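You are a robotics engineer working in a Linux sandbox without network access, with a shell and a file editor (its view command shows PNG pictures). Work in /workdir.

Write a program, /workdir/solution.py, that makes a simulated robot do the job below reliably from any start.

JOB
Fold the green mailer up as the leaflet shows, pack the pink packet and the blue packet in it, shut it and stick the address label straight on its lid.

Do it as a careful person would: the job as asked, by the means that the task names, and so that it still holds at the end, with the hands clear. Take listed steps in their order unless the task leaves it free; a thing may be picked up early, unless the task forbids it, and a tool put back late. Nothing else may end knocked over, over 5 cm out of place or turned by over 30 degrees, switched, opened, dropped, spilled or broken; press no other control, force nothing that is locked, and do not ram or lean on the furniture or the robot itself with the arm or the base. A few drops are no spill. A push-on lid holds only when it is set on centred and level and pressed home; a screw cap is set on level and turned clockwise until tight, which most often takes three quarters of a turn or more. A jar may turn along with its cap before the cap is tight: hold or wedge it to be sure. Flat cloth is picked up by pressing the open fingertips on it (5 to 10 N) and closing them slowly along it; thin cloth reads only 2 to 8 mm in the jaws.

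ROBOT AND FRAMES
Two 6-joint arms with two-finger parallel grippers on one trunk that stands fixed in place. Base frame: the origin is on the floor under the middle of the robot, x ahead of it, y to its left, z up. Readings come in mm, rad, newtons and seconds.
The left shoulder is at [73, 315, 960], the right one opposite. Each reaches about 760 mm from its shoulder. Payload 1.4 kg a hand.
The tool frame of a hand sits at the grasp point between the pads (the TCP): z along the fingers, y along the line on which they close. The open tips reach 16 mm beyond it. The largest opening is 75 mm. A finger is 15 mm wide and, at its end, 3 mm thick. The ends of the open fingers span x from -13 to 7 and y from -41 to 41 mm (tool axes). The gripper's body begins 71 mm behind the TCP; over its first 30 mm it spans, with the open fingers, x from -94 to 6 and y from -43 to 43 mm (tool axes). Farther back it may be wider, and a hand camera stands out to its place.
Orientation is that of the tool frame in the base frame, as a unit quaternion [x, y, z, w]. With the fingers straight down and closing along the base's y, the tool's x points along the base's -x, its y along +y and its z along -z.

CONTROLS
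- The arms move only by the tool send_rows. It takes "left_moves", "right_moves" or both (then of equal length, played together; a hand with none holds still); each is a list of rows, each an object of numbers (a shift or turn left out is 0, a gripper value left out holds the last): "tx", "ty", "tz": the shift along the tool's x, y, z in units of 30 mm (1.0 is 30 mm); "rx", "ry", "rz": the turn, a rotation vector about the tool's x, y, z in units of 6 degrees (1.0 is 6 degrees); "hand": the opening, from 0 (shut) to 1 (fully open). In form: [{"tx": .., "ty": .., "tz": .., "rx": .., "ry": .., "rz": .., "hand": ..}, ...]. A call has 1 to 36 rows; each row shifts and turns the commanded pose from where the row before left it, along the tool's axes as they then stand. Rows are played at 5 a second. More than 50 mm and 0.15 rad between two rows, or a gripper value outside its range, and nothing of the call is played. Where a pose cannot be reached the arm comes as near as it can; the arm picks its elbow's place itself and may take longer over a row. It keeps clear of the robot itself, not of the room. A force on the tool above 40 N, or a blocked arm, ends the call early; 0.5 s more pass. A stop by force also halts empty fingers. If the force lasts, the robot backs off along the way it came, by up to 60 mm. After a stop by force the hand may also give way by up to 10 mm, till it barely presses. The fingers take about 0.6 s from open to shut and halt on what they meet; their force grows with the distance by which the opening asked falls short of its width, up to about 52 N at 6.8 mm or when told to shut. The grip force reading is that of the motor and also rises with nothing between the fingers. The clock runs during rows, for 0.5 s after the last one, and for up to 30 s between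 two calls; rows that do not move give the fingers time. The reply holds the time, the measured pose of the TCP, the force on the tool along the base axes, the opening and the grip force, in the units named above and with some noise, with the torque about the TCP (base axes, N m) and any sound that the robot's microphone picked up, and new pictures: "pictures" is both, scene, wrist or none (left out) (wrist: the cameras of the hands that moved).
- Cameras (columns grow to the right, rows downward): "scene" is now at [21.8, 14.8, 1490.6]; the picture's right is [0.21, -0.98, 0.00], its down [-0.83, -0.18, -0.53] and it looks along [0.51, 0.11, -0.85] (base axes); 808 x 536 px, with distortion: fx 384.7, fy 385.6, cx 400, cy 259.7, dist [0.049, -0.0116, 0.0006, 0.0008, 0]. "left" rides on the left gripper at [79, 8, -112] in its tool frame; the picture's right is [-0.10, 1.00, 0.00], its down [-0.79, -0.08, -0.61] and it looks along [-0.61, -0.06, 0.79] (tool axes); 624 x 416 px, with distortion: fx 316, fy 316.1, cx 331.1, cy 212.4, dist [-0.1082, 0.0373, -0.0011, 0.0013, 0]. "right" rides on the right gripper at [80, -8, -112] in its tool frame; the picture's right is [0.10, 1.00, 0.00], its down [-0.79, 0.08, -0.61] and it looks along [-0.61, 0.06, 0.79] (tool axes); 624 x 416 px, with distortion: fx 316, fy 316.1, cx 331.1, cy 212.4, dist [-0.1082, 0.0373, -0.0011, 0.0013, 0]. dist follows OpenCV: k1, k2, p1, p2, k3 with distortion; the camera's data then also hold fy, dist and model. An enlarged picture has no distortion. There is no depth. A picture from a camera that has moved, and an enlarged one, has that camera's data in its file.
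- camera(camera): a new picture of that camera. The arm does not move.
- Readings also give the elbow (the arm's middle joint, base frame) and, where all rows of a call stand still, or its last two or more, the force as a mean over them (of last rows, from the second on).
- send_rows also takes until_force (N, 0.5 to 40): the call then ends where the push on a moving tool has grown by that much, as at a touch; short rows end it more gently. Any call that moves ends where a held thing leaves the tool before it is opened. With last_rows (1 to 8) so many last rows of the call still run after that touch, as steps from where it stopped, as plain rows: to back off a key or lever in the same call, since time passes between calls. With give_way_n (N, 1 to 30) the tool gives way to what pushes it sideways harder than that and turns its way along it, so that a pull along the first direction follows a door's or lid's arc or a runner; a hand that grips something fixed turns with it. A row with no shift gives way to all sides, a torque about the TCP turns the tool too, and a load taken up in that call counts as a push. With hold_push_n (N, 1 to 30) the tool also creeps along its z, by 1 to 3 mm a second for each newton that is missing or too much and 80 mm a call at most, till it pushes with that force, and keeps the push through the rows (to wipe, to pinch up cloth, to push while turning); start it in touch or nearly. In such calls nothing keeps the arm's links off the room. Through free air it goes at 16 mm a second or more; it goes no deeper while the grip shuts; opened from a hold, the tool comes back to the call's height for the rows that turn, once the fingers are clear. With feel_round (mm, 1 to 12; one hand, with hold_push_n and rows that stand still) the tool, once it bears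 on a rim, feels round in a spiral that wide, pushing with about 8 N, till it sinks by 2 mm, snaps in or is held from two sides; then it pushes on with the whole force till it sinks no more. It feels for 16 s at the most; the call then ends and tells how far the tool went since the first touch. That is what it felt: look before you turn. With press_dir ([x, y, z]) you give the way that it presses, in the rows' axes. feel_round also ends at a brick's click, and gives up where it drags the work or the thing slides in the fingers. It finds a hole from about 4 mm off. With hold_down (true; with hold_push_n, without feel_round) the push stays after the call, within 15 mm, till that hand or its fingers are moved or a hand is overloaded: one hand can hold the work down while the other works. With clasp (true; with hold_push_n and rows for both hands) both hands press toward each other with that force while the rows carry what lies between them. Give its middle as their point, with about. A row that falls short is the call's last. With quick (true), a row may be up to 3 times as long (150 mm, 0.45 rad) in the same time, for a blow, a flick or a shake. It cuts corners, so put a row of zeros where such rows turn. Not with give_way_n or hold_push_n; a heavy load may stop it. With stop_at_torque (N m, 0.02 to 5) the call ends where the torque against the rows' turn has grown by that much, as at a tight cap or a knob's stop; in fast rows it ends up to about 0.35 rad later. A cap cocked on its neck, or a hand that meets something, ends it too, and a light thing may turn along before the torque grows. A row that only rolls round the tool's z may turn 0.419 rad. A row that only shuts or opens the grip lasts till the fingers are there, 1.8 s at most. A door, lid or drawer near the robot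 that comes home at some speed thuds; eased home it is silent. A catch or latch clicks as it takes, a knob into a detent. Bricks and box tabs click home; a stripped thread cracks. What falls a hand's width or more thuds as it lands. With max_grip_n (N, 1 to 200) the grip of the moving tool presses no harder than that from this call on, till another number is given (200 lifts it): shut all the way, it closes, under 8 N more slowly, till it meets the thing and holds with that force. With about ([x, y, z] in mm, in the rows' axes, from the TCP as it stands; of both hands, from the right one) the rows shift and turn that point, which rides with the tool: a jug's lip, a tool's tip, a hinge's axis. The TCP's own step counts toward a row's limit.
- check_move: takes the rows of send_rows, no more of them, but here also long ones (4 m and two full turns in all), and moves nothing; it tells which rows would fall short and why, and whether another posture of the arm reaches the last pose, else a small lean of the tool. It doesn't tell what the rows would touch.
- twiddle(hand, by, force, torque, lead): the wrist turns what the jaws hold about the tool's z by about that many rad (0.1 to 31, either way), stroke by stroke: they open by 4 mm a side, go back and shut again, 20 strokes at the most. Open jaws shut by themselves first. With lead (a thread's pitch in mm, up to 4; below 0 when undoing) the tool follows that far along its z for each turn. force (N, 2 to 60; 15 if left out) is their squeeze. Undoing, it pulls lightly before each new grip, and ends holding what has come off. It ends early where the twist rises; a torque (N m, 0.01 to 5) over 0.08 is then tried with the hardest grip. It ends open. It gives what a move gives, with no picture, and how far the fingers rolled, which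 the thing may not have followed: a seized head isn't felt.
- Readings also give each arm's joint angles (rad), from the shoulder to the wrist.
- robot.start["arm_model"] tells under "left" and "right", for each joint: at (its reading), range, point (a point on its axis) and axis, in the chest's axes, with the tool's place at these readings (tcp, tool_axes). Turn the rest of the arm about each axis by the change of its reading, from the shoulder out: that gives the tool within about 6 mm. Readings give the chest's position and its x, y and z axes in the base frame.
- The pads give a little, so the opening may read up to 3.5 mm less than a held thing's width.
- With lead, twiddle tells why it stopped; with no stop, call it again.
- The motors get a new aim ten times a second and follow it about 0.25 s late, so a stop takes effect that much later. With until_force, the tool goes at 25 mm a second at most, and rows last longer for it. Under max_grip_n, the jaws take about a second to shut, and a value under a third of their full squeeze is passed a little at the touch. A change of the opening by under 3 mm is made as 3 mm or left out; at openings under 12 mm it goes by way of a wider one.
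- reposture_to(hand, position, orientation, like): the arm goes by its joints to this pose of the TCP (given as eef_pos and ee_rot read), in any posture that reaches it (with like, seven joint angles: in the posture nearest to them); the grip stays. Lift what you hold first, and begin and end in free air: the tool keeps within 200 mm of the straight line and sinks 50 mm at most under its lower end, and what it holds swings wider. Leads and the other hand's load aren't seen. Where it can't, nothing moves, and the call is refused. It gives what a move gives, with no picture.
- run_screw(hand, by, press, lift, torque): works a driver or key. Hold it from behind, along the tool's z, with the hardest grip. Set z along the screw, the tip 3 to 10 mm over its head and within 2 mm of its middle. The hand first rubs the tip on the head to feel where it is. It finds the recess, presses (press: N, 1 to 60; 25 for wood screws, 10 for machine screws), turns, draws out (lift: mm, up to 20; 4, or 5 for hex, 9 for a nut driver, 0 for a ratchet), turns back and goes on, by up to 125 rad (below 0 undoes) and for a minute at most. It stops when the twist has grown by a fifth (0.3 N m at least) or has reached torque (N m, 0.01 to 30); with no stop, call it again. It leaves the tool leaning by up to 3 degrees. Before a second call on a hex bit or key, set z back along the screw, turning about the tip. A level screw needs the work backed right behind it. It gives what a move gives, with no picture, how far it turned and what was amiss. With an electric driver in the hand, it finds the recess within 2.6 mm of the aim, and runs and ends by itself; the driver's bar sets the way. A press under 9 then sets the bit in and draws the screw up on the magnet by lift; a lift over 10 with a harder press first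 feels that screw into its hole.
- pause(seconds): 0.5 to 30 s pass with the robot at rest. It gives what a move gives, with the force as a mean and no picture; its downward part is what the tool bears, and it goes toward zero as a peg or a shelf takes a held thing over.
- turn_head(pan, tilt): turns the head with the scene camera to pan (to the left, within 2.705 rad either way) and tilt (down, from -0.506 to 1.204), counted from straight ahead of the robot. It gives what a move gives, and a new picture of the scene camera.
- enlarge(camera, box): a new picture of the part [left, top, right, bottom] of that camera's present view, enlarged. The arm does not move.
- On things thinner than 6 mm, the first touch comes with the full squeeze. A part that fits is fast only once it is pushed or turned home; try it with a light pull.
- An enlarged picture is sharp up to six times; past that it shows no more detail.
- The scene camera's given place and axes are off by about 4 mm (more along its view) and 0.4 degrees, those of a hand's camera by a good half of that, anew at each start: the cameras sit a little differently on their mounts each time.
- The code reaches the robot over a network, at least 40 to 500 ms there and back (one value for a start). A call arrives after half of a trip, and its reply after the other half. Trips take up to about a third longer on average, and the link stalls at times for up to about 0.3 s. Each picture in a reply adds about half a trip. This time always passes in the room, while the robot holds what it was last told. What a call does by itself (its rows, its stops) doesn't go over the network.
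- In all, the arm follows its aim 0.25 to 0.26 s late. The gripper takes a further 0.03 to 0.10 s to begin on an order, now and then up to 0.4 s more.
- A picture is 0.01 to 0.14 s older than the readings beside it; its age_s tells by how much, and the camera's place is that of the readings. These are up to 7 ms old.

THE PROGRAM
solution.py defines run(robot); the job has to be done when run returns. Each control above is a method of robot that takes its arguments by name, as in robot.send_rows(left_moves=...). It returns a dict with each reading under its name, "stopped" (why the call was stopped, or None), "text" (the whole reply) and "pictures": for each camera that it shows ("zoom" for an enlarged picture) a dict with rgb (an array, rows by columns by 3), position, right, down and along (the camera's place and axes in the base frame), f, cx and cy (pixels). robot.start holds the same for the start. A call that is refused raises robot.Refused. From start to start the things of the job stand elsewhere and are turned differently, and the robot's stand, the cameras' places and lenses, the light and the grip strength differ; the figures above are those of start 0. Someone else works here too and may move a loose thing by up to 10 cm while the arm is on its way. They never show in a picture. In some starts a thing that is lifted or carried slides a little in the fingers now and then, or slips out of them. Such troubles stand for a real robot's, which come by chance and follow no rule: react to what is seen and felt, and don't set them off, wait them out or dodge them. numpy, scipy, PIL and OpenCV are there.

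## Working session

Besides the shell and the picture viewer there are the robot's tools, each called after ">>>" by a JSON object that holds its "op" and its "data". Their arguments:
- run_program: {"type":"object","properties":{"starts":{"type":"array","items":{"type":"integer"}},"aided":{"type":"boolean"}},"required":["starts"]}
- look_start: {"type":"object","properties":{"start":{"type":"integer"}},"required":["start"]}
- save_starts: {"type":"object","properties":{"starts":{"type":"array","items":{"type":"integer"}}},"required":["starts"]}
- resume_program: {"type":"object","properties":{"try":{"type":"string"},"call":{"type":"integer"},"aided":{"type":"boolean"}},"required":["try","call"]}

Start 0 reads:
t: 0.0
left_eef_pos: [202.5, 521.0, 956.2]
left_ee_rot: [0.0, 1.0, 0.005, -0.004]
left_wrist_force: [0.0, 0.3, 0.4]
left_ft_torque: [0.02, 0.01, -0.01]
left_opening: 75.0
left_grip_force: 0.1
left_joint angles: [-0.862, 0.066, 0.0, 1.852, 1.22, 1.583, -0.862]
left_elbow: [85.0, 328.9, 1223.1]
right_eef_pos: [267.9, -49.9, 992.8]
right_ee_rot: [-0.003, 1.0, 0.002, 0.001]
right_wrist_force: [0.6, 0.0, 0.0]
right_ft_torque: [0.02, -0.01, 0.02]
right_opening: 75.0
right_grip_force: 0.0
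right_joint angles: [0.782, 0.319, 0.0, 1.401, 1.417, 1.569, 0.777]
right_elbow: [133.1, -226.8, 1211.1]
chest position: [0.2, -0.0, 959.9]
chest axes: [[1.0, 0.0, 0.0], [0.0, 1.0, 0.0], [0.0, 0.0, 1.0]]
head pan, tilt: [0.216, 1.016]
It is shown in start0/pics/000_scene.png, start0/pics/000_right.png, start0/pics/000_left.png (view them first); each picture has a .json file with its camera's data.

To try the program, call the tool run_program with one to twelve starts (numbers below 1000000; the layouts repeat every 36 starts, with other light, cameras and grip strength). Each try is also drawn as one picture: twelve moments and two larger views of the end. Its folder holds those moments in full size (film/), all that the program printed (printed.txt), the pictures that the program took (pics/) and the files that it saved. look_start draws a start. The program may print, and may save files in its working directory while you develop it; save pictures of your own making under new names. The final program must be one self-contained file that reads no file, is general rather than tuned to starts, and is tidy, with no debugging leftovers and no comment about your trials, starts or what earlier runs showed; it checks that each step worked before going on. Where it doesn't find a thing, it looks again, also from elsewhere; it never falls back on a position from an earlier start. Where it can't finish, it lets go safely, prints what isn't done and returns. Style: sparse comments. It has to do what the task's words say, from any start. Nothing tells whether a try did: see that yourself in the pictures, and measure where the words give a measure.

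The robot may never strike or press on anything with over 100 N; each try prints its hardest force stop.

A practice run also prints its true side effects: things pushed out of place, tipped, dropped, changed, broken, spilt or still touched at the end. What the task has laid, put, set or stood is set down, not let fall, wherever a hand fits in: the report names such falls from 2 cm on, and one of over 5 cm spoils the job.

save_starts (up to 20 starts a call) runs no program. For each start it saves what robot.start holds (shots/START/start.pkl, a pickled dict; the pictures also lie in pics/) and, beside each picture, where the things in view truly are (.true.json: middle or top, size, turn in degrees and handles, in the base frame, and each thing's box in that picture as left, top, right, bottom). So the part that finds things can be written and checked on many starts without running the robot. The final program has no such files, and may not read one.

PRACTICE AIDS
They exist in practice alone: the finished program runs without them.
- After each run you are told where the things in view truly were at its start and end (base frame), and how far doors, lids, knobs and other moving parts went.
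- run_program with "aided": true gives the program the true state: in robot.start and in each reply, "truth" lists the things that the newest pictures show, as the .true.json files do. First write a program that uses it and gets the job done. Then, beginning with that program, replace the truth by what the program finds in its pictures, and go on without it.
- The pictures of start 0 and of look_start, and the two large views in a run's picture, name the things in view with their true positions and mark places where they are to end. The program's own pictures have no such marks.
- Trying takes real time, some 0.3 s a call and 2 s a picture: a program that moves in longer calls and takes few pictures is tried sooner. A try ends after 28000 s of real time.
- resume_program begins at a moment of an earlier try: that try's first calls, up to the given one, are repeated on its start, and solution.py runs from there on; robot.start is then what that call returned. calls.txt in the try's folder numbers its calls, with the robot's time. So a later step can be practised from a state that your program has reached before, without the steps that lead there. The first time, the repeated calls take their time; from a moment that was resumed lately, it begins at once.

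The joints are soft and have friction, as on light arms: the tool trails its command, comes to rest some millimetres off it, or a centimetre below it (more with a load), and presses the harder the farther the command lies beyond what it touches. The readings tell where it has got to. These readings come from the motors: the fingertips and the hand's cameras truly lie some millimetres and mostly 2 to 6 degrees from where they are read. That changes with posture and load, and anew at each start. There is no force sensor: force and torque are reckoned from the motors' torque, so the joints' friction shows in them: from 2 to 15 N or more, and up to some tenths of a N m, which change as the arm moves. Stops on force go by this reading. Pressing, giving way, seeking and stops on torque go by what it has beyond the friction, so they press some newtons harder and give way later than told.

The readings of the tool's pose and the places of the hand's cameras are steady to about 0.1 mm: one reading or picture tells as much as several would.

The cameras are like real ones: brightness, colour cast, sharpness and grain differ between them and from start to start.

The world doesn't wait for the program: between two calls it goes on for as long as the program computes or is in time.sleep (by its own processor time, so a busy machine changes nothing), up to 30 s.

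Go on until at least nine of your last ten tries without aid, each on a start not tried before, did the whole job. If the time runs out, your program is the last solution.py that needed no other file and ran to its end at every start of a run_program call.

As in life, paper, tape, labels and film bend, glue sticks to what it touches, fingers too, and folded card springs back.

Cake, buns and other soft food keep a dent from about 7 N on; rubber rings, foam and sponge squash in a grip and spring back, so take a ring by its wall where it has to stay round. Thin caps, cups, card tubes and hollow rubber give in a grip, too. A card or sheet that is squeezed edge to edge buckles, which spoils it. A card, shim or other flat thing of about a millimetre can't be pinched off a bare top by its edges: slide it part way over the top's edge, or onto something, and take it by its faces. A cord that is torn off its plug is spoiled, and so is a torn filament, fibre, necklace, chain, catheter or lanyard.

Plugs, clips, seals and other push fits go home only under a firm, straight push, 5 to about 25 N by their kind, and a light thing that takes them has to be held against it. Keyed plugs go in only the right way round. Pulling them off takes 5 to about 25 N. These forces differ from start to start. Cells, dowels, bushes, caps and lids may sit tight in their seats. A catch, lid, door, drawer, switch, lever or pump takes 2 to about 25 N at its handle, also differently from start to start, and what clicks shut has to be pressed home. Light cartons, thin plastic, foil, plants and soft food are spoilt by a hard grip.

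```bash
cd /workdir; ls -laR . | head -50; cat start0/pics/*.json; nproc; free -g; python3 -c "import cv2, scipy, numpy; print(cv2.__version__, scipy.__version__, numpy.__version__)"
```

```text
.:
total 16
drwxr-xr-x  4 agent agent 4096 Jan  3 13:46 .
drwxr-xr-x 22 root  root  4096 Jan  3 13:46 ..
drwxr-xr-x  2 agent agent 4096 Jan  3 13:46 pics
drwxr-xr-x  3 agent agent 4096 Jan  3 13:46 start0

./pics:
total 8
drwxr-xr-x 2 agent agent 4096 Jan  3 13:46 .
drwxr-xr-x 4 agent agent 4096 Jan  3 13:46 ..

./start0:
total 12
drwxr-xr-x 3 agent agent 4096 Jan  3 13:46 .
drwxr-xr-x 4 agent agent 4096 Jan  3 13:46 ..
drwxr-xr-x 2 agent agent 4096 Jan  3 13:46 pics

./start0/pics:
total 1364
drwxr-xr-x 2 agent agent   4096 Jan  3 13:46 .
drwxr-xr-x 3 agent agent   4096 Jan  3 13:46 ..
-rw-r--r-- 1 agent agent    274 Jan  1  1970 000_left.json
-rw-r--r-- 1 agent agent 371456 Jan  1  1970 000_left.png
-rw-r--r-- 1 agent agent    275 Jan  1  1970 000_right.json
-rw-r--r-- 1 agent agent 385322 Jan  1  1970 000_right.png
-rw-r--r-- 1 agent agent    269 Jan  1  1970 000_scene.json
-rw-r--r-- 1 agent agent 612421 Jan  1  1970 000_scene.png
{"position": [124.4, 527.4, 1068.5], "right": [0.0971, 0.9952, 0.0113], "down": [0.7918, -0.084, 0.6049], "along": [0.603, -0.0498, -0.7962], "f": 316.0, "cx": 331.1, "cy": 212.4, "fy": 316.1, "dist": [-0.1082, 0.0373, -0.0011, 0.0013, 0], "model": "radial", "age_s": 0.053}{"position": [188.9, -58.5, 1104.9], "right": [-0.1026, 0.9947, 0.0045], "down": [0.7856, 0.0782, 0.6138], "along": [0.6102, 0.0665, -0.7894], "f": 316.0, "cx": 331.1, "cy": 212.4, "fy": 316.1, "dist": [-0.1082, 0.0373, -0.0011, 0.0013, 0], "model": "radial", "age_s": 0.054}{"position": [21.8, 14.8, 1490.6], "right": [0.2146, -0.9767, 0.0], "down": [-0.83, -0.1823, -0.5272], "along":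 [0.5149, 0.1131, -0.8498], "f": 384.7, "cx": 400.0, "cy": 259.7, "fy": 385.6, "dist": [0.049, -0.0116, 0.0006, 0.0008, 0], "model": "radial", "age_s": 0.022}2
               total        used        free      shared  buff/cache   available
Mem:               3           0           3           0           0           3
Swap:              0           0           0
4.12.0 1.16.1 2.3.5
```

View /workdir/start0/pics/000_scene.png

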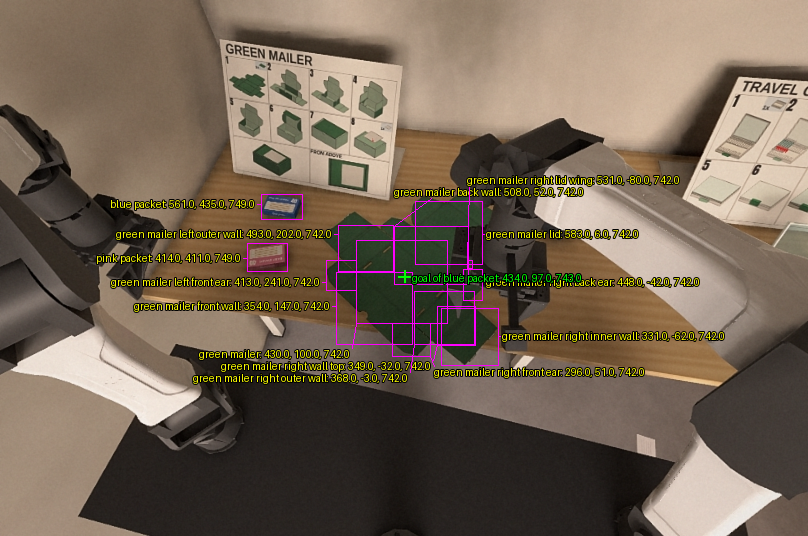

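View /workdir/start0/pics/000_right.png

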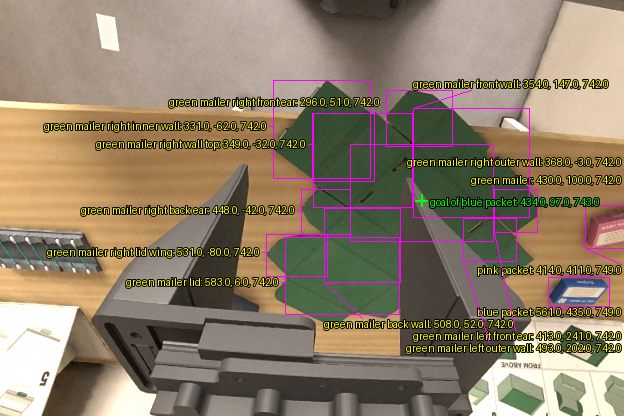

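View /workdir/start0/pics/000_left.png

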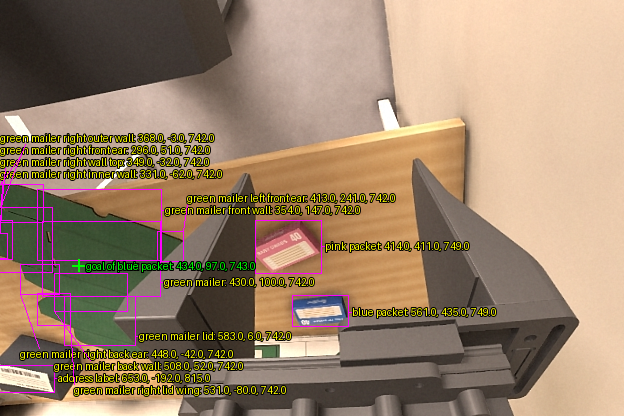

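>>> {"op": "save_starts", "data": {"starts": [0,1,2,3,4,5,6,7,8,9,10,11,12,13,14,15,16,17,18,19]}}

```text
shots/0: start.pkl, pics/000_scene.true.json, pics/000_right.true.json, pics/000_left.true.json
shots/1: start.pkl, pics/000_scene.true.json, pics/000_right.true.json, pics/000_left.true.json
shots/2: start.pkl, pics/000_scene.true.json, pics/000_right.true.json, pics/000_left.true.json
shots/3: start.pkl, pics/000_scene.true.json, pics/000_right.true.json, pics/000_left.true.json
shots/4: start.pkl, pics/000_scene.true.json, pics/000_right.true.json, pics/000_left.true.json
shots/5: start.pkl, pics/000_scene.true.json, pics/000_right.true.json, pics/000_left.true.json
shots/6: start.pkl, pics/000_scene.true.json, pics/000_right.true.json, pics/000_left.true.json
shots/7: start.pkl, pics/000_scene.true.json, pics/000_right.true.json, pics/000_left.true.json
shots/8: start.pkl, pics/000_scene.true.json, pics/000_right.true.json, pics/000_left.true.json
shots/9: start.pkl, pics/000_scene.true.json, pics/000_right.true.json, pics/000_left.true.json
shots/10: start.pkl, pics/000_scene.true.json, pics/000_right.true.json, pics/000_left.true.json
shots/11: start.pkl, pics/000_scene.true.json, pics/000_right.true.json, pics/000_left.true.json
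shots/12: start.pkl, pics/000_scene.true.json, pics/000_right.true.json, pics/000_left.true.json
shots/13: start.pkl, pics/000_scene.true.json, pics/000_right.true.json, pics/000_left.true.json
shots/14: start.pkl, pics/000_scene.true.json, pics/000_right.true.json, pics/000_left.true.json
shots/15: start.pkl, pics/000_scene.true.json, pics/000_right.true.json, pics/000_left.true.json
shots/16: start.pkl, pics/000_scene.true.json, pics/000_right.true.json, pics/000_left.true.json
shots/17: start.pkl, pics/000_scene.true.json, pics/000_right.true.json, pics/000_left.true.json
shots/18: start.pkl, pics/000_scene.true.json, pics/000_right.true.json, pics/000_left.true.json
shots/19: start.pkl, pics/000_scene.true.json, pics/000_right.true.json, pics/000_left.true.json
```

>>> {"op": "look_start", "data": {"start": 1}}

```text
t: 0.0
left_eef_pos: [310.3, 123.4, 955.8]
left_ee_rot: [0.002, 1.0, 0.003, 0.004]
left_wrist_force: [-0.5, -0.3, -0.5]
left_ft_torque: [0.0, 0.0, 0.02]
left_opening: 75.0
left_grip_force: 0.1
left_joint angles: [0.545, 0.272, 0.0, 1.609, 1.257, 1.578, 0.541]
left_elbow: [138.0, 253.0, 1214.2]
right_eef_pos: [308.1, -127.0, 956.3]
right_ee_rot: [-0.001, 1.0, 0.003, 0.002]
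right_wrist_force: [-0.5, 0.5, 0.1]
right_ft_torque: [-0.01, 0.0, 0.0]
right_opening: 75.0
right_grip_force: 0.1
right_joint angles: [0.532, 0.255, 0.0, 1.63, 1.25, 1.567, 0.531]
right_elbow: [134.2, -256.1, 1215.0]
chest position: [0.1, -0.0, 960.1]
chest axes: [[1.0, -0.0001, 0.0], [0.0001, 1.0, 0.0], [0.0, 0.0, 1.0]]
head pan, tilt: [-0.093, 1.073]
pictures: runs/002_start1/pics/000_scene.png, runs/002_start1/pics/000_right.png, runs/002_start1/pics/000_left.png
```

```bash
cd /workdir; ls shots/0 shots/0/pics runs/*/ runs/*/pics; cat shots/0/pics/000_scene.true.json; echo; cat shots/0/pics/000_left.true.json; python3 -c "
import pickle
d=pickle.load(open('shots/0/start.pkl','rb'))
for k,v in d.items():
    if k=='pictures':
        for c,p in v.items(): print(c,{a:(b if a!='rgb' else b.shape) for a,b in p.items()})
    else: print(k,v)
"
```

```text
runs/002_start1/:
pics

runs/002_start1/pics:
000_left.json
000_left.png
000_right.json
000_right.png
000_scene.json
000_scene.png

shots/0:
pics
start.pkl

shots/0/pics:
000_left.json
000_left.png
000_left.true.json
000_right.json
000_right.png
000_right.true.json
000_scene.json
000_scene.png
000_scene.true.json
{"time_s": 0.0, "things": [{"name": "green mailer", "centre": [430.0, 100.0, 742.0], "size": [176.0, 118.0, 3.0], "yaw": -122.0, "tilt": 0, "foot_top_z": [740.0, 743.0], "box": [356, 240, 447, 323]}, {"name": "pink packet", "centre": [414.0, 411.0, 749.0], "size": [82.0, 50.0, 18.0], "yaw": 113.0, "tilt": 0, "foot_top_z": [740.0, 758.0], "box": [247, 243, 287, 271]}, {"name": "green mailer inside", "top": [434.0, 97.0, 743.0], "size": [132.0, 91.0], "yaw": -122.0}, {"name": "blue packet", "centre": [561.0, 435.0, 749.0], "size": [82.0, 50.0, 18.0], "yaw": -86.0, "tilt": 0, "foot_top_z": [740.0, 758.0], "box": [261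, 194, 302, 219]}, {"name": "address label", "centre": [653.0, -192.0, 815.0], "size": [100.0, 92.0, 0.0], "yaw": -121.0, "tilt": 0, "foot_top_z": [814.0, 816.0]}, {"name": "green mailer right inner wall", "centre": [331.0, -62.0, 742.0], "handles": [[319.0, -81.0, 741.0]], "moves": "turns", "axis": [-0.85, 0.52, 0.0], "pivot": [348.0, -35.0, 742.0], "now": -0.0, "shut_open": [90.0, 0.0], "box": [441, 308, 498, 365]}, {"name": "green mailer right wall top", "centre": [349.0, -32.0, 742.0], "moves": "turns", "axis": [-0.85, 0.52, 0.0], "pivot": [351.0, -29.0, 742.0], "now": -0.0, "shut_open": [90.0, 0.0], "box": [437, 306, 475, 345]}, {"name": "green mailer right front ear", "centre": [296.0, 51.0, 742.0], "handles": [[289.0, 32.0, 742.0]], "moves": "turns", "axis": [-0.85, 0.52, 0.0], "pivot": [308.0, 75.0, 742.0], "now": -0.0, "shut_open": [90.0, 0.0], "box": [392, 323, 430, 356]}, {"name": "green mailer right outer wall", "centre": [368.0, -3.0, 742.0], "moves": "turns", "axis": [-0.85, 0.52, 0.0], "pivot": [384.0, 24.0, 742.0], "now": -0.0, "shut_open": [90.0, 0.0], "box": [414, 291, 474, 344]}, {"name": "green mailer right back ear", "centre": [448.0, -42.0, 742.0], "handles": [[434.0, -58.0, 742.0]], "moves": "turns", "axis": [-0.85, 0.52, 0.0], "pivot": [464.0, -21.0, 742.0], "now": -0.0, "shut_open": [90.0, 0.0], "box": [463, 269, 482, 300]}, {"name": "green mailer front wall", "centre": [354.0, 147.0, 742.0], "moves": "turns", "axis": [0.52, 0.85, 0.0], "pivot": [380.0, 130.0, 742.0], "now": -0.0, "shut_open": [90.0, 0.0], "box": [336, 272, 412, 344]}, {"name": "green mailer back wall", "centre": [508.0, 52.0, 742.0], "moves": "turns", "axis": [-0.52, -0.85, 0.0], "pivot": [481.0, 69.0, 742.0], "now": -0.1, "shut_open": [90.0, 0.0], "box": [394, 226, 468, 284]},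 {"name": "green mailer right lid wing", "centre": [531.0, -80.0, 742.0], "handles": [[530.0, -106.0, 742.0]], "moves": "turns", "axis": [-0.85, 0.52, 0.0], "pivot": [542.0, -59.0, 742.0], "now": -0.0, "shut_open": [90.0, 0.0], "box": [467, 260, 472, 268]}, {"name": "green mailer left front ear", "centre": [413.0, 241.0, 742.0], "handles": [[427.0, 257.0, 742.0]], "moves": "turns", "axis": [0.85, -0.52, 0.0], "pivot": [397.0, 220.0, 742.0], "now": -0.0, "shut_open": [90.0, 0.0], "box": [326, 260, 356, 290]}, {"name": "green mailer lid", "centre": [583.0, 6.0, 742.0], "moves": "turns", "axis": [-0.52, -0.85, 0.0], "pivot": [534.0, 36.0, 742.0], "now": 0.0, "shut_open": [90.0, 0.0], "box": [415, 201, 482, 264]}, {"name": "green mailer left outer wall", "centre": [493.0, 202.0, 742.0], "moves": "turns", "axis": [0.85, -0.52, 0.0], "pivot": [477.0, 175.0, 742.0], "now": -0.0, "shut_open": [90.0, 0.0], "box": [338, 225, 393, 271]}]}
{"time_s": 0.0, "things": [{"name": "green mailer", "centre": [430.0, 100.0, 742.0], "size": [176.0, 118.0, 3.0], "yaw": -122.0, "tilt": 0, "foot_top_z": [740.0, 743.0], "box": [42, 221, 160, 296]}, {"name": "pink packet", "centre": [414.0, 411.0, 749.0], "size": [82.0, 50.0, 18.0], "yaw": 113.0, "tilt": 0, "foot_top_z": [740.0, 758.0], "box": [255, 220, 321, 273]}, {"name": "green mailer inside", "top": [434.0, 97.0, 743.0], "size": [132.0, 91.0], "yaw": -122.0}, {"name": "blue packet", "centre": [561.0, 435.0, 749.0], "size": [82.0, 50.0, 18.0], "yaw": -86.0, "tilt": 0, "foot_top_z": [740.0, 758.0], "box": [292, 295, 348, 326]}, {"name": "address label", "centre": [653.0, -192.0, 815.0], "size": [100.0, 92.0, 0.0], "yaw": -121.0, "tilt": 0, "foot_top_z": [814.0, 816.0], "box": [-2, 365, 54, 392]}, {"name": "green mailer right inner wall", "centre":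 [331.0, -62.0, 742.0], "handles": [[319.0, -81.0, 741.0]], "moves": "turns", "axis": [-0.85, 0.52, 0.0], "pivot": [348.0, -35.0, 742.0], "now": -0.0, "shut_open": [90.0, 0.0], "box": [-2, 233, 7, 258]}, {"name": "green mailer right wall top", "centre": [349.0, -32.0, 742.0], "moves": "turns", "axis": [-0.85, 0.52, 0.0], "pivot": [351.0, -29.0, 742.0], "now": -0.0, "shut_open": [90.0, 0.0], "box": [-2, 220, 12, 259]}, {"name": "green mailer right front ear", "centre": [296.0, 51.0, 742.0], "handles": [[289.0, 32.0, 742.0]], "moves": "turns", "axis": [-0.85, 0.52, 0.0], "pivot": [308.0, 75.0, 742.0], "now": -0.0, "shut_open": [90.0, 0.0], "box": [-2, 184, 43, 222]}, {"name": "green mailer right outer wall", "centre": [368.0, -3.0, 742.0], "moves": "turns", "axis": [-0.85, 0.52, 0.0], "pivot": [384.0, 24.0, 742.0], "now": -0.0, "shut_open": [90.0, 0.0], "box": [-2, 207, 52, 272]}, {"name": "green mailer right back ear", "centre": [448.0, -42.0, 742.0], "handles": [[434.0, -58.0, 742.0]], "moves": "turns", "axis": [-0.85, 0.52, 0.0], "pivot": [464.0, -21.0, 742.0], "now": -0.0, "shut_open": [90.0, 0.0], "box": [20, 264, 59, 294]}, {"name": "green mailer front wall", "centre": [354.0, 147.0, 742.0], "moves": "turns", "axis": [0.52, 0.85, 0.0], "pivot": [380.0, 130.0, 742.0], "now": -0.0, "shut_open": [90.0, 0.0], "box": [37, 189, 161, 260]}, {"name": "green mailer back wall", "centre": [508.0, 52.0, 742.0], "moves": "turns", "axis": [-0.52, -0.85, 0.0], "pivot": [481.0, 69.0, 742.0], "now": -0.1, "shut_open": [90.0, 0.0], "box": [54, 273, 127, 311]}, {"name": "green mailer right lid wing", "centre": [531.0, -80.0, 742.0], "handles": [[530.0, -106.0, 742.0]], "moves": "turns", "axis": [-0.85, 0.52, 0.0], "pivot": [542.0, -59.0, 742.0], "now": -0.0, "shut_open": [90.0, 0.0], "box":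 [37, 293, 70, 325]}, {"name": "green mailer left front ear", "centre": [413.0, 241.0, 742.0], "handles": [[427.0, 257.0, 742.0]], "moves": "turns", "axis": [0.85, -0.52, 0.0], "pivot": [397.0, 220.0, 742.0], "now": -0.0, "shut_open": [90.0, 0.0], "box": [157, 231, 183, 261]}, {"name": "green mailer lid", "centre": [583.0, 6.0, 742.0], "moves": "turns", "axis": [-0.52, -0.85, 0.0], "pivot": [534.0, 36.0, 742.0], "now": 0.0, "shut_open": [90.0, 0.0], "box": [64, 296, 135, 345]}, {"name": "green mailer left outer wall", "centre": [493.0, 202.0, 742.0], "moves": "turns", "axis": [0.85, -0.52, 0.0], "pivot": [477.0, 175.0, 742.0], "now": -0.0, "shut_open": [90.0, 0.0]}]}stopped None
text t: 0.0
left_eef_pos: [202.5, 521.0, 956.2]
left_ee_rot: [0.0, 1.0, 0.005, -0.004]
left_wrist_force: [0.0, 0.3, 0.4]
left_ft_torque: [0.02, 0.01, -0.01]
left_opening: 75.0
left_grip_force: 0.1
left_joint angles: [-0.862, 0.066, 0.0, 1.852, 1.22, 1.583, -0.862]
left_elbow: [85.0, 328.9, 1223.1]
right_eef_pos: [267.9, -49.9, 992.8]
right_ee_rot: [-0.003, 1.0, 0.002, 0.001]
right_wrist_force: [0.6, 0.0, 0.0]
right_ft_torque: [0.02, -0.01, 0.02]
right_opening: 75.0
right_grip_force: 0.0
right_joint angles: [0.782, 0.319, 0.0, 1.401, 1.417, 1.569, 0.777]
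right_elbow: [133.1, -226.8, 1211.1]
chest position: [0.2, -0.0, 959.9]
chest axes: [[1.0, 0.0, 0.0], [0.0, 1.0, 0.0], [0.0, 0.0, 1.0]]
head pan, tilt: [0.216, 1.016]
t 0.0
left_eef_pos [202.5, 521.0, 956.2]
left_ee_rot [0.0, 1.0, 0.005, -0.004]
left_wrist_force [0.0, 0.3, 0.4]
left_ft_torque [0.02, 0.01, -0.01]
left_opening 75.0
left_grip_force 0.1
left_joint angles [-0.862, 0.066, 0.0, 1.852, 1.22, 1.583, -0.862]
left_elbow [85.0, 328.9, 1223.1]
right_eef_pos [267.9, -49.9, 992.8]
right_ee_rot [-0.003, 1.0, 0.002, 0.001]
right_wrist_force [0.6, 0.0, 0.0]
right_ft_torque [0.02, -0.01, 0.02]
right_opening 75.0
right_grip_force 0.0
right_joint angles [0.782, 0.319, 0.0, 1.401, 1.417, 1.569, 0.777]
right_elbow [133.1, -226.8, 1211.1]
chest position [0.2, -0.0, 959.9]
chest axes [[1.0, 0.0, 0.0], [0.0, 1.0, 0.0], [0.0, 0.0, 1.0]]
head pan, tilt [0.216, 1.016]
scene {'position': array([  21.8,   14.8, 1490.6]), 'right': array([ 0.2146, -0.9767,  0.    ]), 'down': array([-0.83  , -0.1823, -0.5272]), 'along': array([ 0.5149,  0.1131, -0.8498]), 'f': 384.7, 'cx': 400.0, 'cy': 259.7, 'fy': 385.6, 'dist': array([ 0.049 , -0.0116,  0.0006,  0.0008,  0.    ]), 'model': 'radial', 'age_s': 0.022, 'rgb': (536, 808, 3)}
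right {'position': array([ 188.9,  -58.5, 1104.9]), 'right': array([-0.1026,  0.9947,  0.0045]), 'down': array([0.7856, 0.0782, 0.6138]), 'along': array([ 0.6102,  0.0665, -0.7894]), 'f': 316.0, 'cx': 331.1, 'cy': 212.4, 'fy': 316.1, 'dist': array([-0.1082,  0.0373, -0.0011,  0.0013,  0.    ]), 'model': 'radial', 'age_s': 0.054, 'rgb': (416, 624, 3)}
left {'position': array([ 124.4,  527.4, 1068.5]), 'right': array([0.0971, 0.9952, 0.0113]), 'down': array([ 0.7918, -0.084 ,  0.6049]), 'along': array([ 0.603 , -0.0498, -0.7962]), 'f': 316.0, 'cx': 331.1, 'cy': 212.4, 'fy': 316.1, 'dist': array([-0.1082,  0.0373, -0.0011,  0.0013,  0.    ]), 'model': 'radial', 'age_s': 0.053, 'rgb': (416, 624, 3)}
arm_model {'left': {'at': [-0.86202, 0.06685, 0.0, 1.85267, 1.21946, 1.58336, -0.86202], 'range': [[-2.58309, 3.01942], [-1.53589, 2.05949], [0.0, 0.0], [0.03491, 3.05433], [-1.53589, 1.53589], [0.03491, 3.10669], [-2.05949, 2.05949]], 'point': [[60.0, 300.0, -40.9], [73.0, 315.2, 0.0], [73.0, 315.2, 0.0], [84.5, 328.5, 263.4], [247.7, 518.9, 236.1], [273.6, 549.1, 162.2], [247.6, 519.4, 126.8]], 'axis': [[0.0, 0.0, -1.0], [-0.7591, 0.651, 0.0], [0.0, 0.0, 0.0], [-0.7591, 0.651, 0.0], [-0.7591, 0.651, 0.0], [0.651, 0.7591, 0.0028], [0.0077, -0.0103, 0.9999]], 'slides': [False, False, False, False, False, False, False], 'tcp': [202.6, 520.8, -3.8], 'tool_axes': [[-1.0, 0.0001, 0.0077], [0.0001, 0.9999, 0.0103], [-0.0077, 0.0103, -0.9999]]}, 'right': {'at': [0.78156, 0.32027, 0.0, 1.40098, 1.41703, 1.56992, 0.77702], 'range': [[-2.58309, 3.01942], [-1.53589, 2.05949], [0.0, 0.0], [0.03491, 3.05433], [-1.53589, 1.53589], [0.03491, 3.10669], [-2.05949, 2.05949]], 'point': [[60.0, -300.0, -40.9], [74.2, -285.9, 0.0], [74.2, -285.9, 0.0], [133.2, -227.4, 250.6], [311.5, -50.4, 273.2],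 [339.7, -22.4, 199.3], [311.8, -50.1, 163.9]], 'axis': [[0.0, 0.0, 1.0], [-0.7044, 0.7098, 0.0], [0.0, 0.0, 0.0], [-0.7044, 0.7098, 0.0], [-0.7044, 0.7098, 0.0], [-0.7098, -0.7044, -0.0034], [0.0017, 0.003, -1.0]], 'slides': [False, False, False, False, False, False, False], 'tcp': [268.0, -49.9, 32.8], 'tool_axes': [[-1.0, -0.0046, -0.0018], [-0.0046, 1.0, 0.003], [0.0017, 0.003, -1.0]]}}
```

View /workdir/runs/002_start1/pics/000_scene.png

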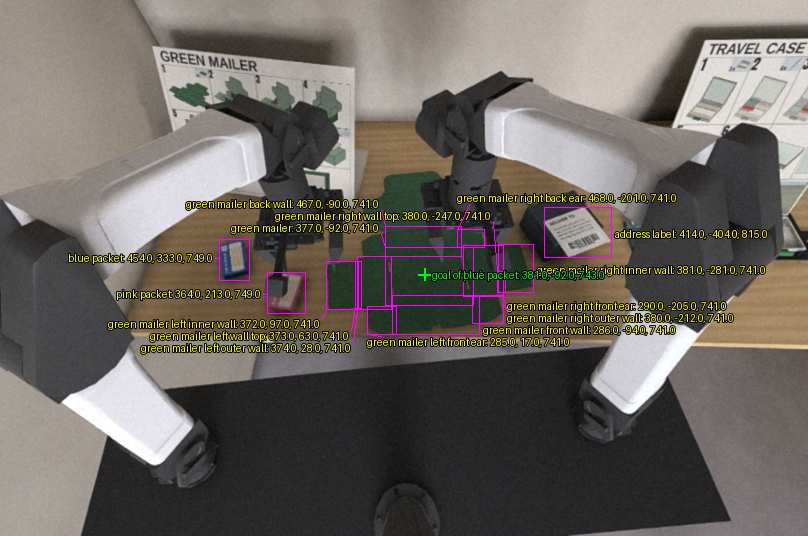

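>>> {"op": "save_starts", "data": {"starts": [20,21,22,23,24,25,26,27,28,29,30,31,32,33,34,35]}}

```text
shots/20: start.pkl, pics/000_scene.true.json, pics/000_right.true.json, pics/000_left.true.json
shots/21: start.pkl, pics/000_scene.true.json, pics/000_right.true.json, pics/000_left.true.json
shots/22: start.pkl, pics/000_scene.true.json, pics/000_right.true.json, pics/000_left.true.json
shots/23: start.pkl, pics/000_scene.true.json, pics/000_right.true.json, pics/000_left.true.json
shots/24: start.pkl, pics/000_scene.true.json, pics/000_right.true.json, pics/000_left.true.json
shots/25: start.pkl, pics/000_scene.true.json, pics/000_right.true.json, pics/000_left.true.json
shots/26: start.pkl, pics/000_scene.true.json, pics/000_right.true.json, pics/000_left.true.json
shots/27: start.pkl, pics/000_scene.true.json, pics/000_right.true.json, pics/000_left.true.json
shots/28: start.pkl, pics/000_scene.true.json, pics/000_right.true.json, pics/000_left.true.json
shots/29: start.pkl, pics/000_scene.true.json, pics/000_right.true.json, pics/000_left.true.json
shots/30: start.pkl, pics/000_scene.true.json, pics/000_right.true.json, pics/000_left.true.json
shots/31: start.pkl, pics/000_scene.true.json, pics/000_right.true.json, pics/000_left.true.json
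shots/32: start.pkl, pics/000_scene.true.json, pics/000_right.true.json, pics/000_left.true.json
shots/33: start.pkl, pics/000_scene.true.json, pics/000_right.true.json, pics/000_left.true.json
shots/34: start.pkl, pics/000_scene.true.json, pics/000_right.true.json, pics/000_left.true.json
shots/35: start.pkl, pics/000_scene.true.json, pics/000_right.true.json, pics/000_left.true.json
```

```bash
cd /workdir; cat > summ.py <<'E'
import json,glob,pickle,numpy as np
for s in range(36):
    th={}
    try:
        for c in ['scene','left','right']:
            for t in json.load(open(f'shots/{s}/pics/000_{c}.true.json'))['things']: th[t['name']]=t
    except FileNotFoundError: continue
    o=f'{s:2d} '
    for n in ['green mailer','pink packet','blue packet','address label']:
        t=th.get(n)
        o+=f"| {t['centre']} {t['size']} {t['yaw']} " if t else '| none '
    print(o.replace('.0',''))
    if s<1: print(list(th))
E
python3 summ.py
```

```text
 0 | [430, 100, 742] [176, 118, 3] -122 | [414, 411, 749] [82, 50, 18] 113 | [561, 435, 749] [82, 50, 18] -86 | [653, -192, 815] [100, 92, 0] -121 
['green mailer', 'pink packet', 'green mailer inside', 'blue packet', 'address label', 'green mailer right inner wall', 'green mailer right wall top', 'green mailer right front ear', 'green mailer right outer wall', 'green mailer right back ear', 'green mailer front wall', 'green mailer back wall', 'green mailer right lid wing', 'green mailer left front ear', 'green mailer lid', 'green mailer left outer wall']
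 1 | [377, -92, 741] [176, 118, 3] -89 | [364, 213, 749] [82, 50, 18] -16 | [454, 333, 749] [82, 50, 18] 12 | [414, -404, 815] [100, 92, 0] -73 
 2 | [411, -113, 741] [176, 118, 3] -120 | [587, 105, 749] [82, 50, 18] 84 | [511, 258, 749] [82, 50, 18] 47 | [604, -450, 815] [100, 92, 0] -104 
 3 | [419, -120, 742] [176, 118, 3] -89 | [240, 92, 749] [82, 50, 18] 17 | [358, 181, 749] [82, 50, 18] -41 | [419, -448, 815] [100, 92, 0] -70 
 4 | [508, -123, 742] [176, 118, 3] 8 | [577, 227, 749] [82, 50, 18] -63 | [428, 245, 749] [82, 50, 18] -33 | [441, -462, 815] [100, 92, 0] -72 
 5 | [364, -8, 742] [176, 118, 3] -2 | [286, 386, 749] [82, 50, 18] 111 | [451, 397, 749] [82, 50, 18] -107 | [395, -253, 815] [100, 92, 0] -109 
 6 | [439, 66, 742] [176, 118, 3] -87 | [293, 384, 749] [82, 50, 18] 34 | [441, 268, 752] [82, 50, 18] -117 | [540, -277, 815] [100, 92, 0] -57 
 7 | [484, -113, 742] [176, 118, 3] -120 | [351, 186, 749] [82, 50, 18] 98 | [498, 286, 749] [82, 50, 18] -90 | [427, -411, 815] [100, 92, 0] -98 
 8 | [350, -8, 741] [176, 118, 3] -91 | [356, 340, 749] [82, 50, 18] 138 | [517, 209, 749] [82, 50, 18] -39 | [591, -331, 815] [100, 92, 0] -93 
 9 | [321, -78, 741] [176, 118, 3] -73 | [318, 300, 749] [82, 50, 18] -88 | [428, 393, 749] [82, 50, 18] -37 | [453, -270, 815] [100, 92, 0] -115 
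10 | [396, -167, 742] [176, 118, 3] 30 | [372, 278, 749] [82, 50, 18] -53 | [493, 213, 749] [82, 50, 18] -2 | [415, -412, 815] [100, 92, 0] -71 
11 | [291, -127, 741] [176, 118, 3] -124 | [425, 162, 749] [82, 50, 18] -113 | [298, 149, 749] [82, 50, 18] 90 | [215, -498, 815] [100, 92, 0] -83 
12 | [393, -107, 741] [176, 118, 3] -57 | [340, 386, 749] [82, 50, 18] 166 | [467, 262, 749] [82, 50, 18] -14 | [540, -362, 815] [100, 92, 0] -64 
13 | [262, 51, 741] [176, 118, 3] -90 | [260, 275, 752] [82, 50, 18] 151 | [402, 276, 749] [82, 50, 18] -61 | [490, -376, 815] [100, 92, 0] -70 
14 | [402, -167, 741] [176, 118, 3] -131 | [444, 182, 749] [82, 50, 18] -141 | [542, 79, 749] [82, 50, 18] -20 | [424, -445, 815] [100, 92, 0] -135 
15 | [414, -119, 742] [176, 118, 3] 53 | [300, 194, 749] [82, 50, 18] 147 | [453, 172, 749] [82, 50, 18] -168 | [555, -394, 815] [100, 92, 0] -60 
16 | [422, 19, 741] [176, 118, 3] -101 | [418, 415, 749] [82, 50, 18] -9 | [523, 308, 749] [82, 50, 18] -142 | [390, -309, 815] [100, 92, 0] -78 
17 | [441, 16, 742] [176, 118, 3] 132 | [265, 335, 749] [82, 50, 18] -41 | [391, 377, 749] [82, 50, 18] 142 | [431, -332, 815] [100, 92, 0] -67 
18 | [437, 10, 742] [176, 118, 3] 1 | [276, 454, 749] [82, 50, 18] 28 | [403, 393, 749] [82, 50, 18] 63 | [455, -195, 815] [100, 92, 0] -95 
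19 | [478, -121, 742] [176, 118, 3] 3 | [407, 319, 749] [82, 50, 18] -148 | [544, 274, 749] [82, 50, 18] -17 | [436, -360, 815] [100, 92, 0] -90 
20 | [292, 103, 742] [176, 118, 3] -93 | [502, 311, 749] [82, 50, 18] -19 | [245, 272, 752] [82, 50, 18] -2 | [327, -263, 815] [100, 92, 0] -113 
21 | [555, -184, 742] [176, 118, 3] 38 | [433, 166, 749] [82, 50, 18] -124 | [454, 323, 749] [82, 50, 18] 146 | [636, -414, 815] [100, 92, 0] -119 
22 | [258, -178, 741] [176, 118, 3] -97 | [263, 212, 749] [82, 50, 18] -2 | [482, 59, 749] [82, 50, 18] 129 | [331, -516, 815] [100, 92, 0] -100 
23 | [412, -130, 741] [176, 118, 3] -128 | [411, 222, 749] [82, 50, 18] 30 | [531, 218, 749] [82, 50, 18] 109 | [544, -412, 815] [100, 92, 0] -113 
24 | [436, -132, 741] [176, 118, 3] -105 | [416, 154, 749] [82, 50, 18] 43 | [543, 253, 749] [82, 50, 18] 24 | [624, -416, 815] [100, 92, 0] -122 
25 | [390, -9, 742] [176, 118, 3] -90 | [367, 291, 749] [82, 50, 18] -114 | [596, 221, 749] [82, 50, 18] 99 | [543, -362, 815] [100, 92, 0] -86 
26 | [477, -65, 741] [176, 118, 3] -118 | [556, 313, 749] [82, 50, 18] 113 | [649, 197, 749] [82, 50, 18] -134 | [544, -396, 815] [100, 92, 0] -82 
27 | [535, -111, 742] [176, 118, 3] 85 | [475, 291, 749] [82, 50, 18] 174 | [516, 187, 749] [82, 50, 18] -34 | [389, -369, 815] [100, 92, 0] -124 
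28 | [376, 46, 741] [176, 118, 3] -101 | [546, 224, 749] [82, 50, 18] 124 | [393, 351, 749] [82, 50, 18] -81 | [507, -321, 815] [100, 92, 0] -119 
29 | [466, -84, 741] [176, 118, 3] -117 | [374, 210, 749] [82, 50, 18] -122 | [562, 274, 749] [82, 50, 18] -114 | [440, -447, 815] [100, 92, 0] -71 
30 | [384, -34, 742] [176, 118, 3] 133 | [333, 243, 749] [82, 50, 18] 161 | [494, 350, 749] [82, 50, 18] -51 | [523, -282, 815] [100, 92, 0] -130 
31 | [408, 77, 741] [176, 118, 3] -127 | [470, 357, 749] [82, 50, 18] 62 | [572, 190, 752] [82, 50, 18] -88 | [466, -357, 815] [100, 92, 0] -72 
32 | [431, -192, 742] [176, 118, 3] 30 | [280, 202, 749] [82, 50, 18] -103 | [328, 321, 749] [82, 50, 18] 37 | [401, -422, 815] [100, 92, 0] -69 
33 | [397, 99, 742] [176, 118, 3] -124 | [346, 318, 749] [82, 50, 18] 11 | [521, 385, 749] [82, 50, 18] -151 | [403, -238, 815] [100, 92, 0] -99 
34 | [450, 72, 742] [176, 118, 3] -129 | [327, 400, 749] [82, 50, 18] 59 | [487, 391, 749] [82, 50, 18] 136 | [394, -340, 815] [100, 92, 0] -71 
35 | [446, -103, 742] [176, 118, 3] -125 | [461, 283, 749] [82, 50, 18] -135 | [608, 197, 749] [82, 50, 18] -55 | [456, -352, 815] [100, 92, 0] -121 
```

```bash
cd /workdir; mkdir -p tmp; python3 -c "
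import cv2,numpy as np
for k in range(3):
    ims=[]
    for s in range(12*k,12*k+12):
        im=cv2.imread(f'shots/{s}/pics/000_scene.png')[0:420,60:760]
        im=cv2.resize(im,(630,378),interpolation=cv2.INTER_AREA)
        cv2.putText(im,str(s),(5,30),0,1,(0,255,255),2)
        ims.append(im)
    cv2.imwrite(f'tmp/m{k}.png',np.vstack([np.hstack(ims[i:i+3]) for i in range(0,12,3)]))
"
```

```text
(no output)
```

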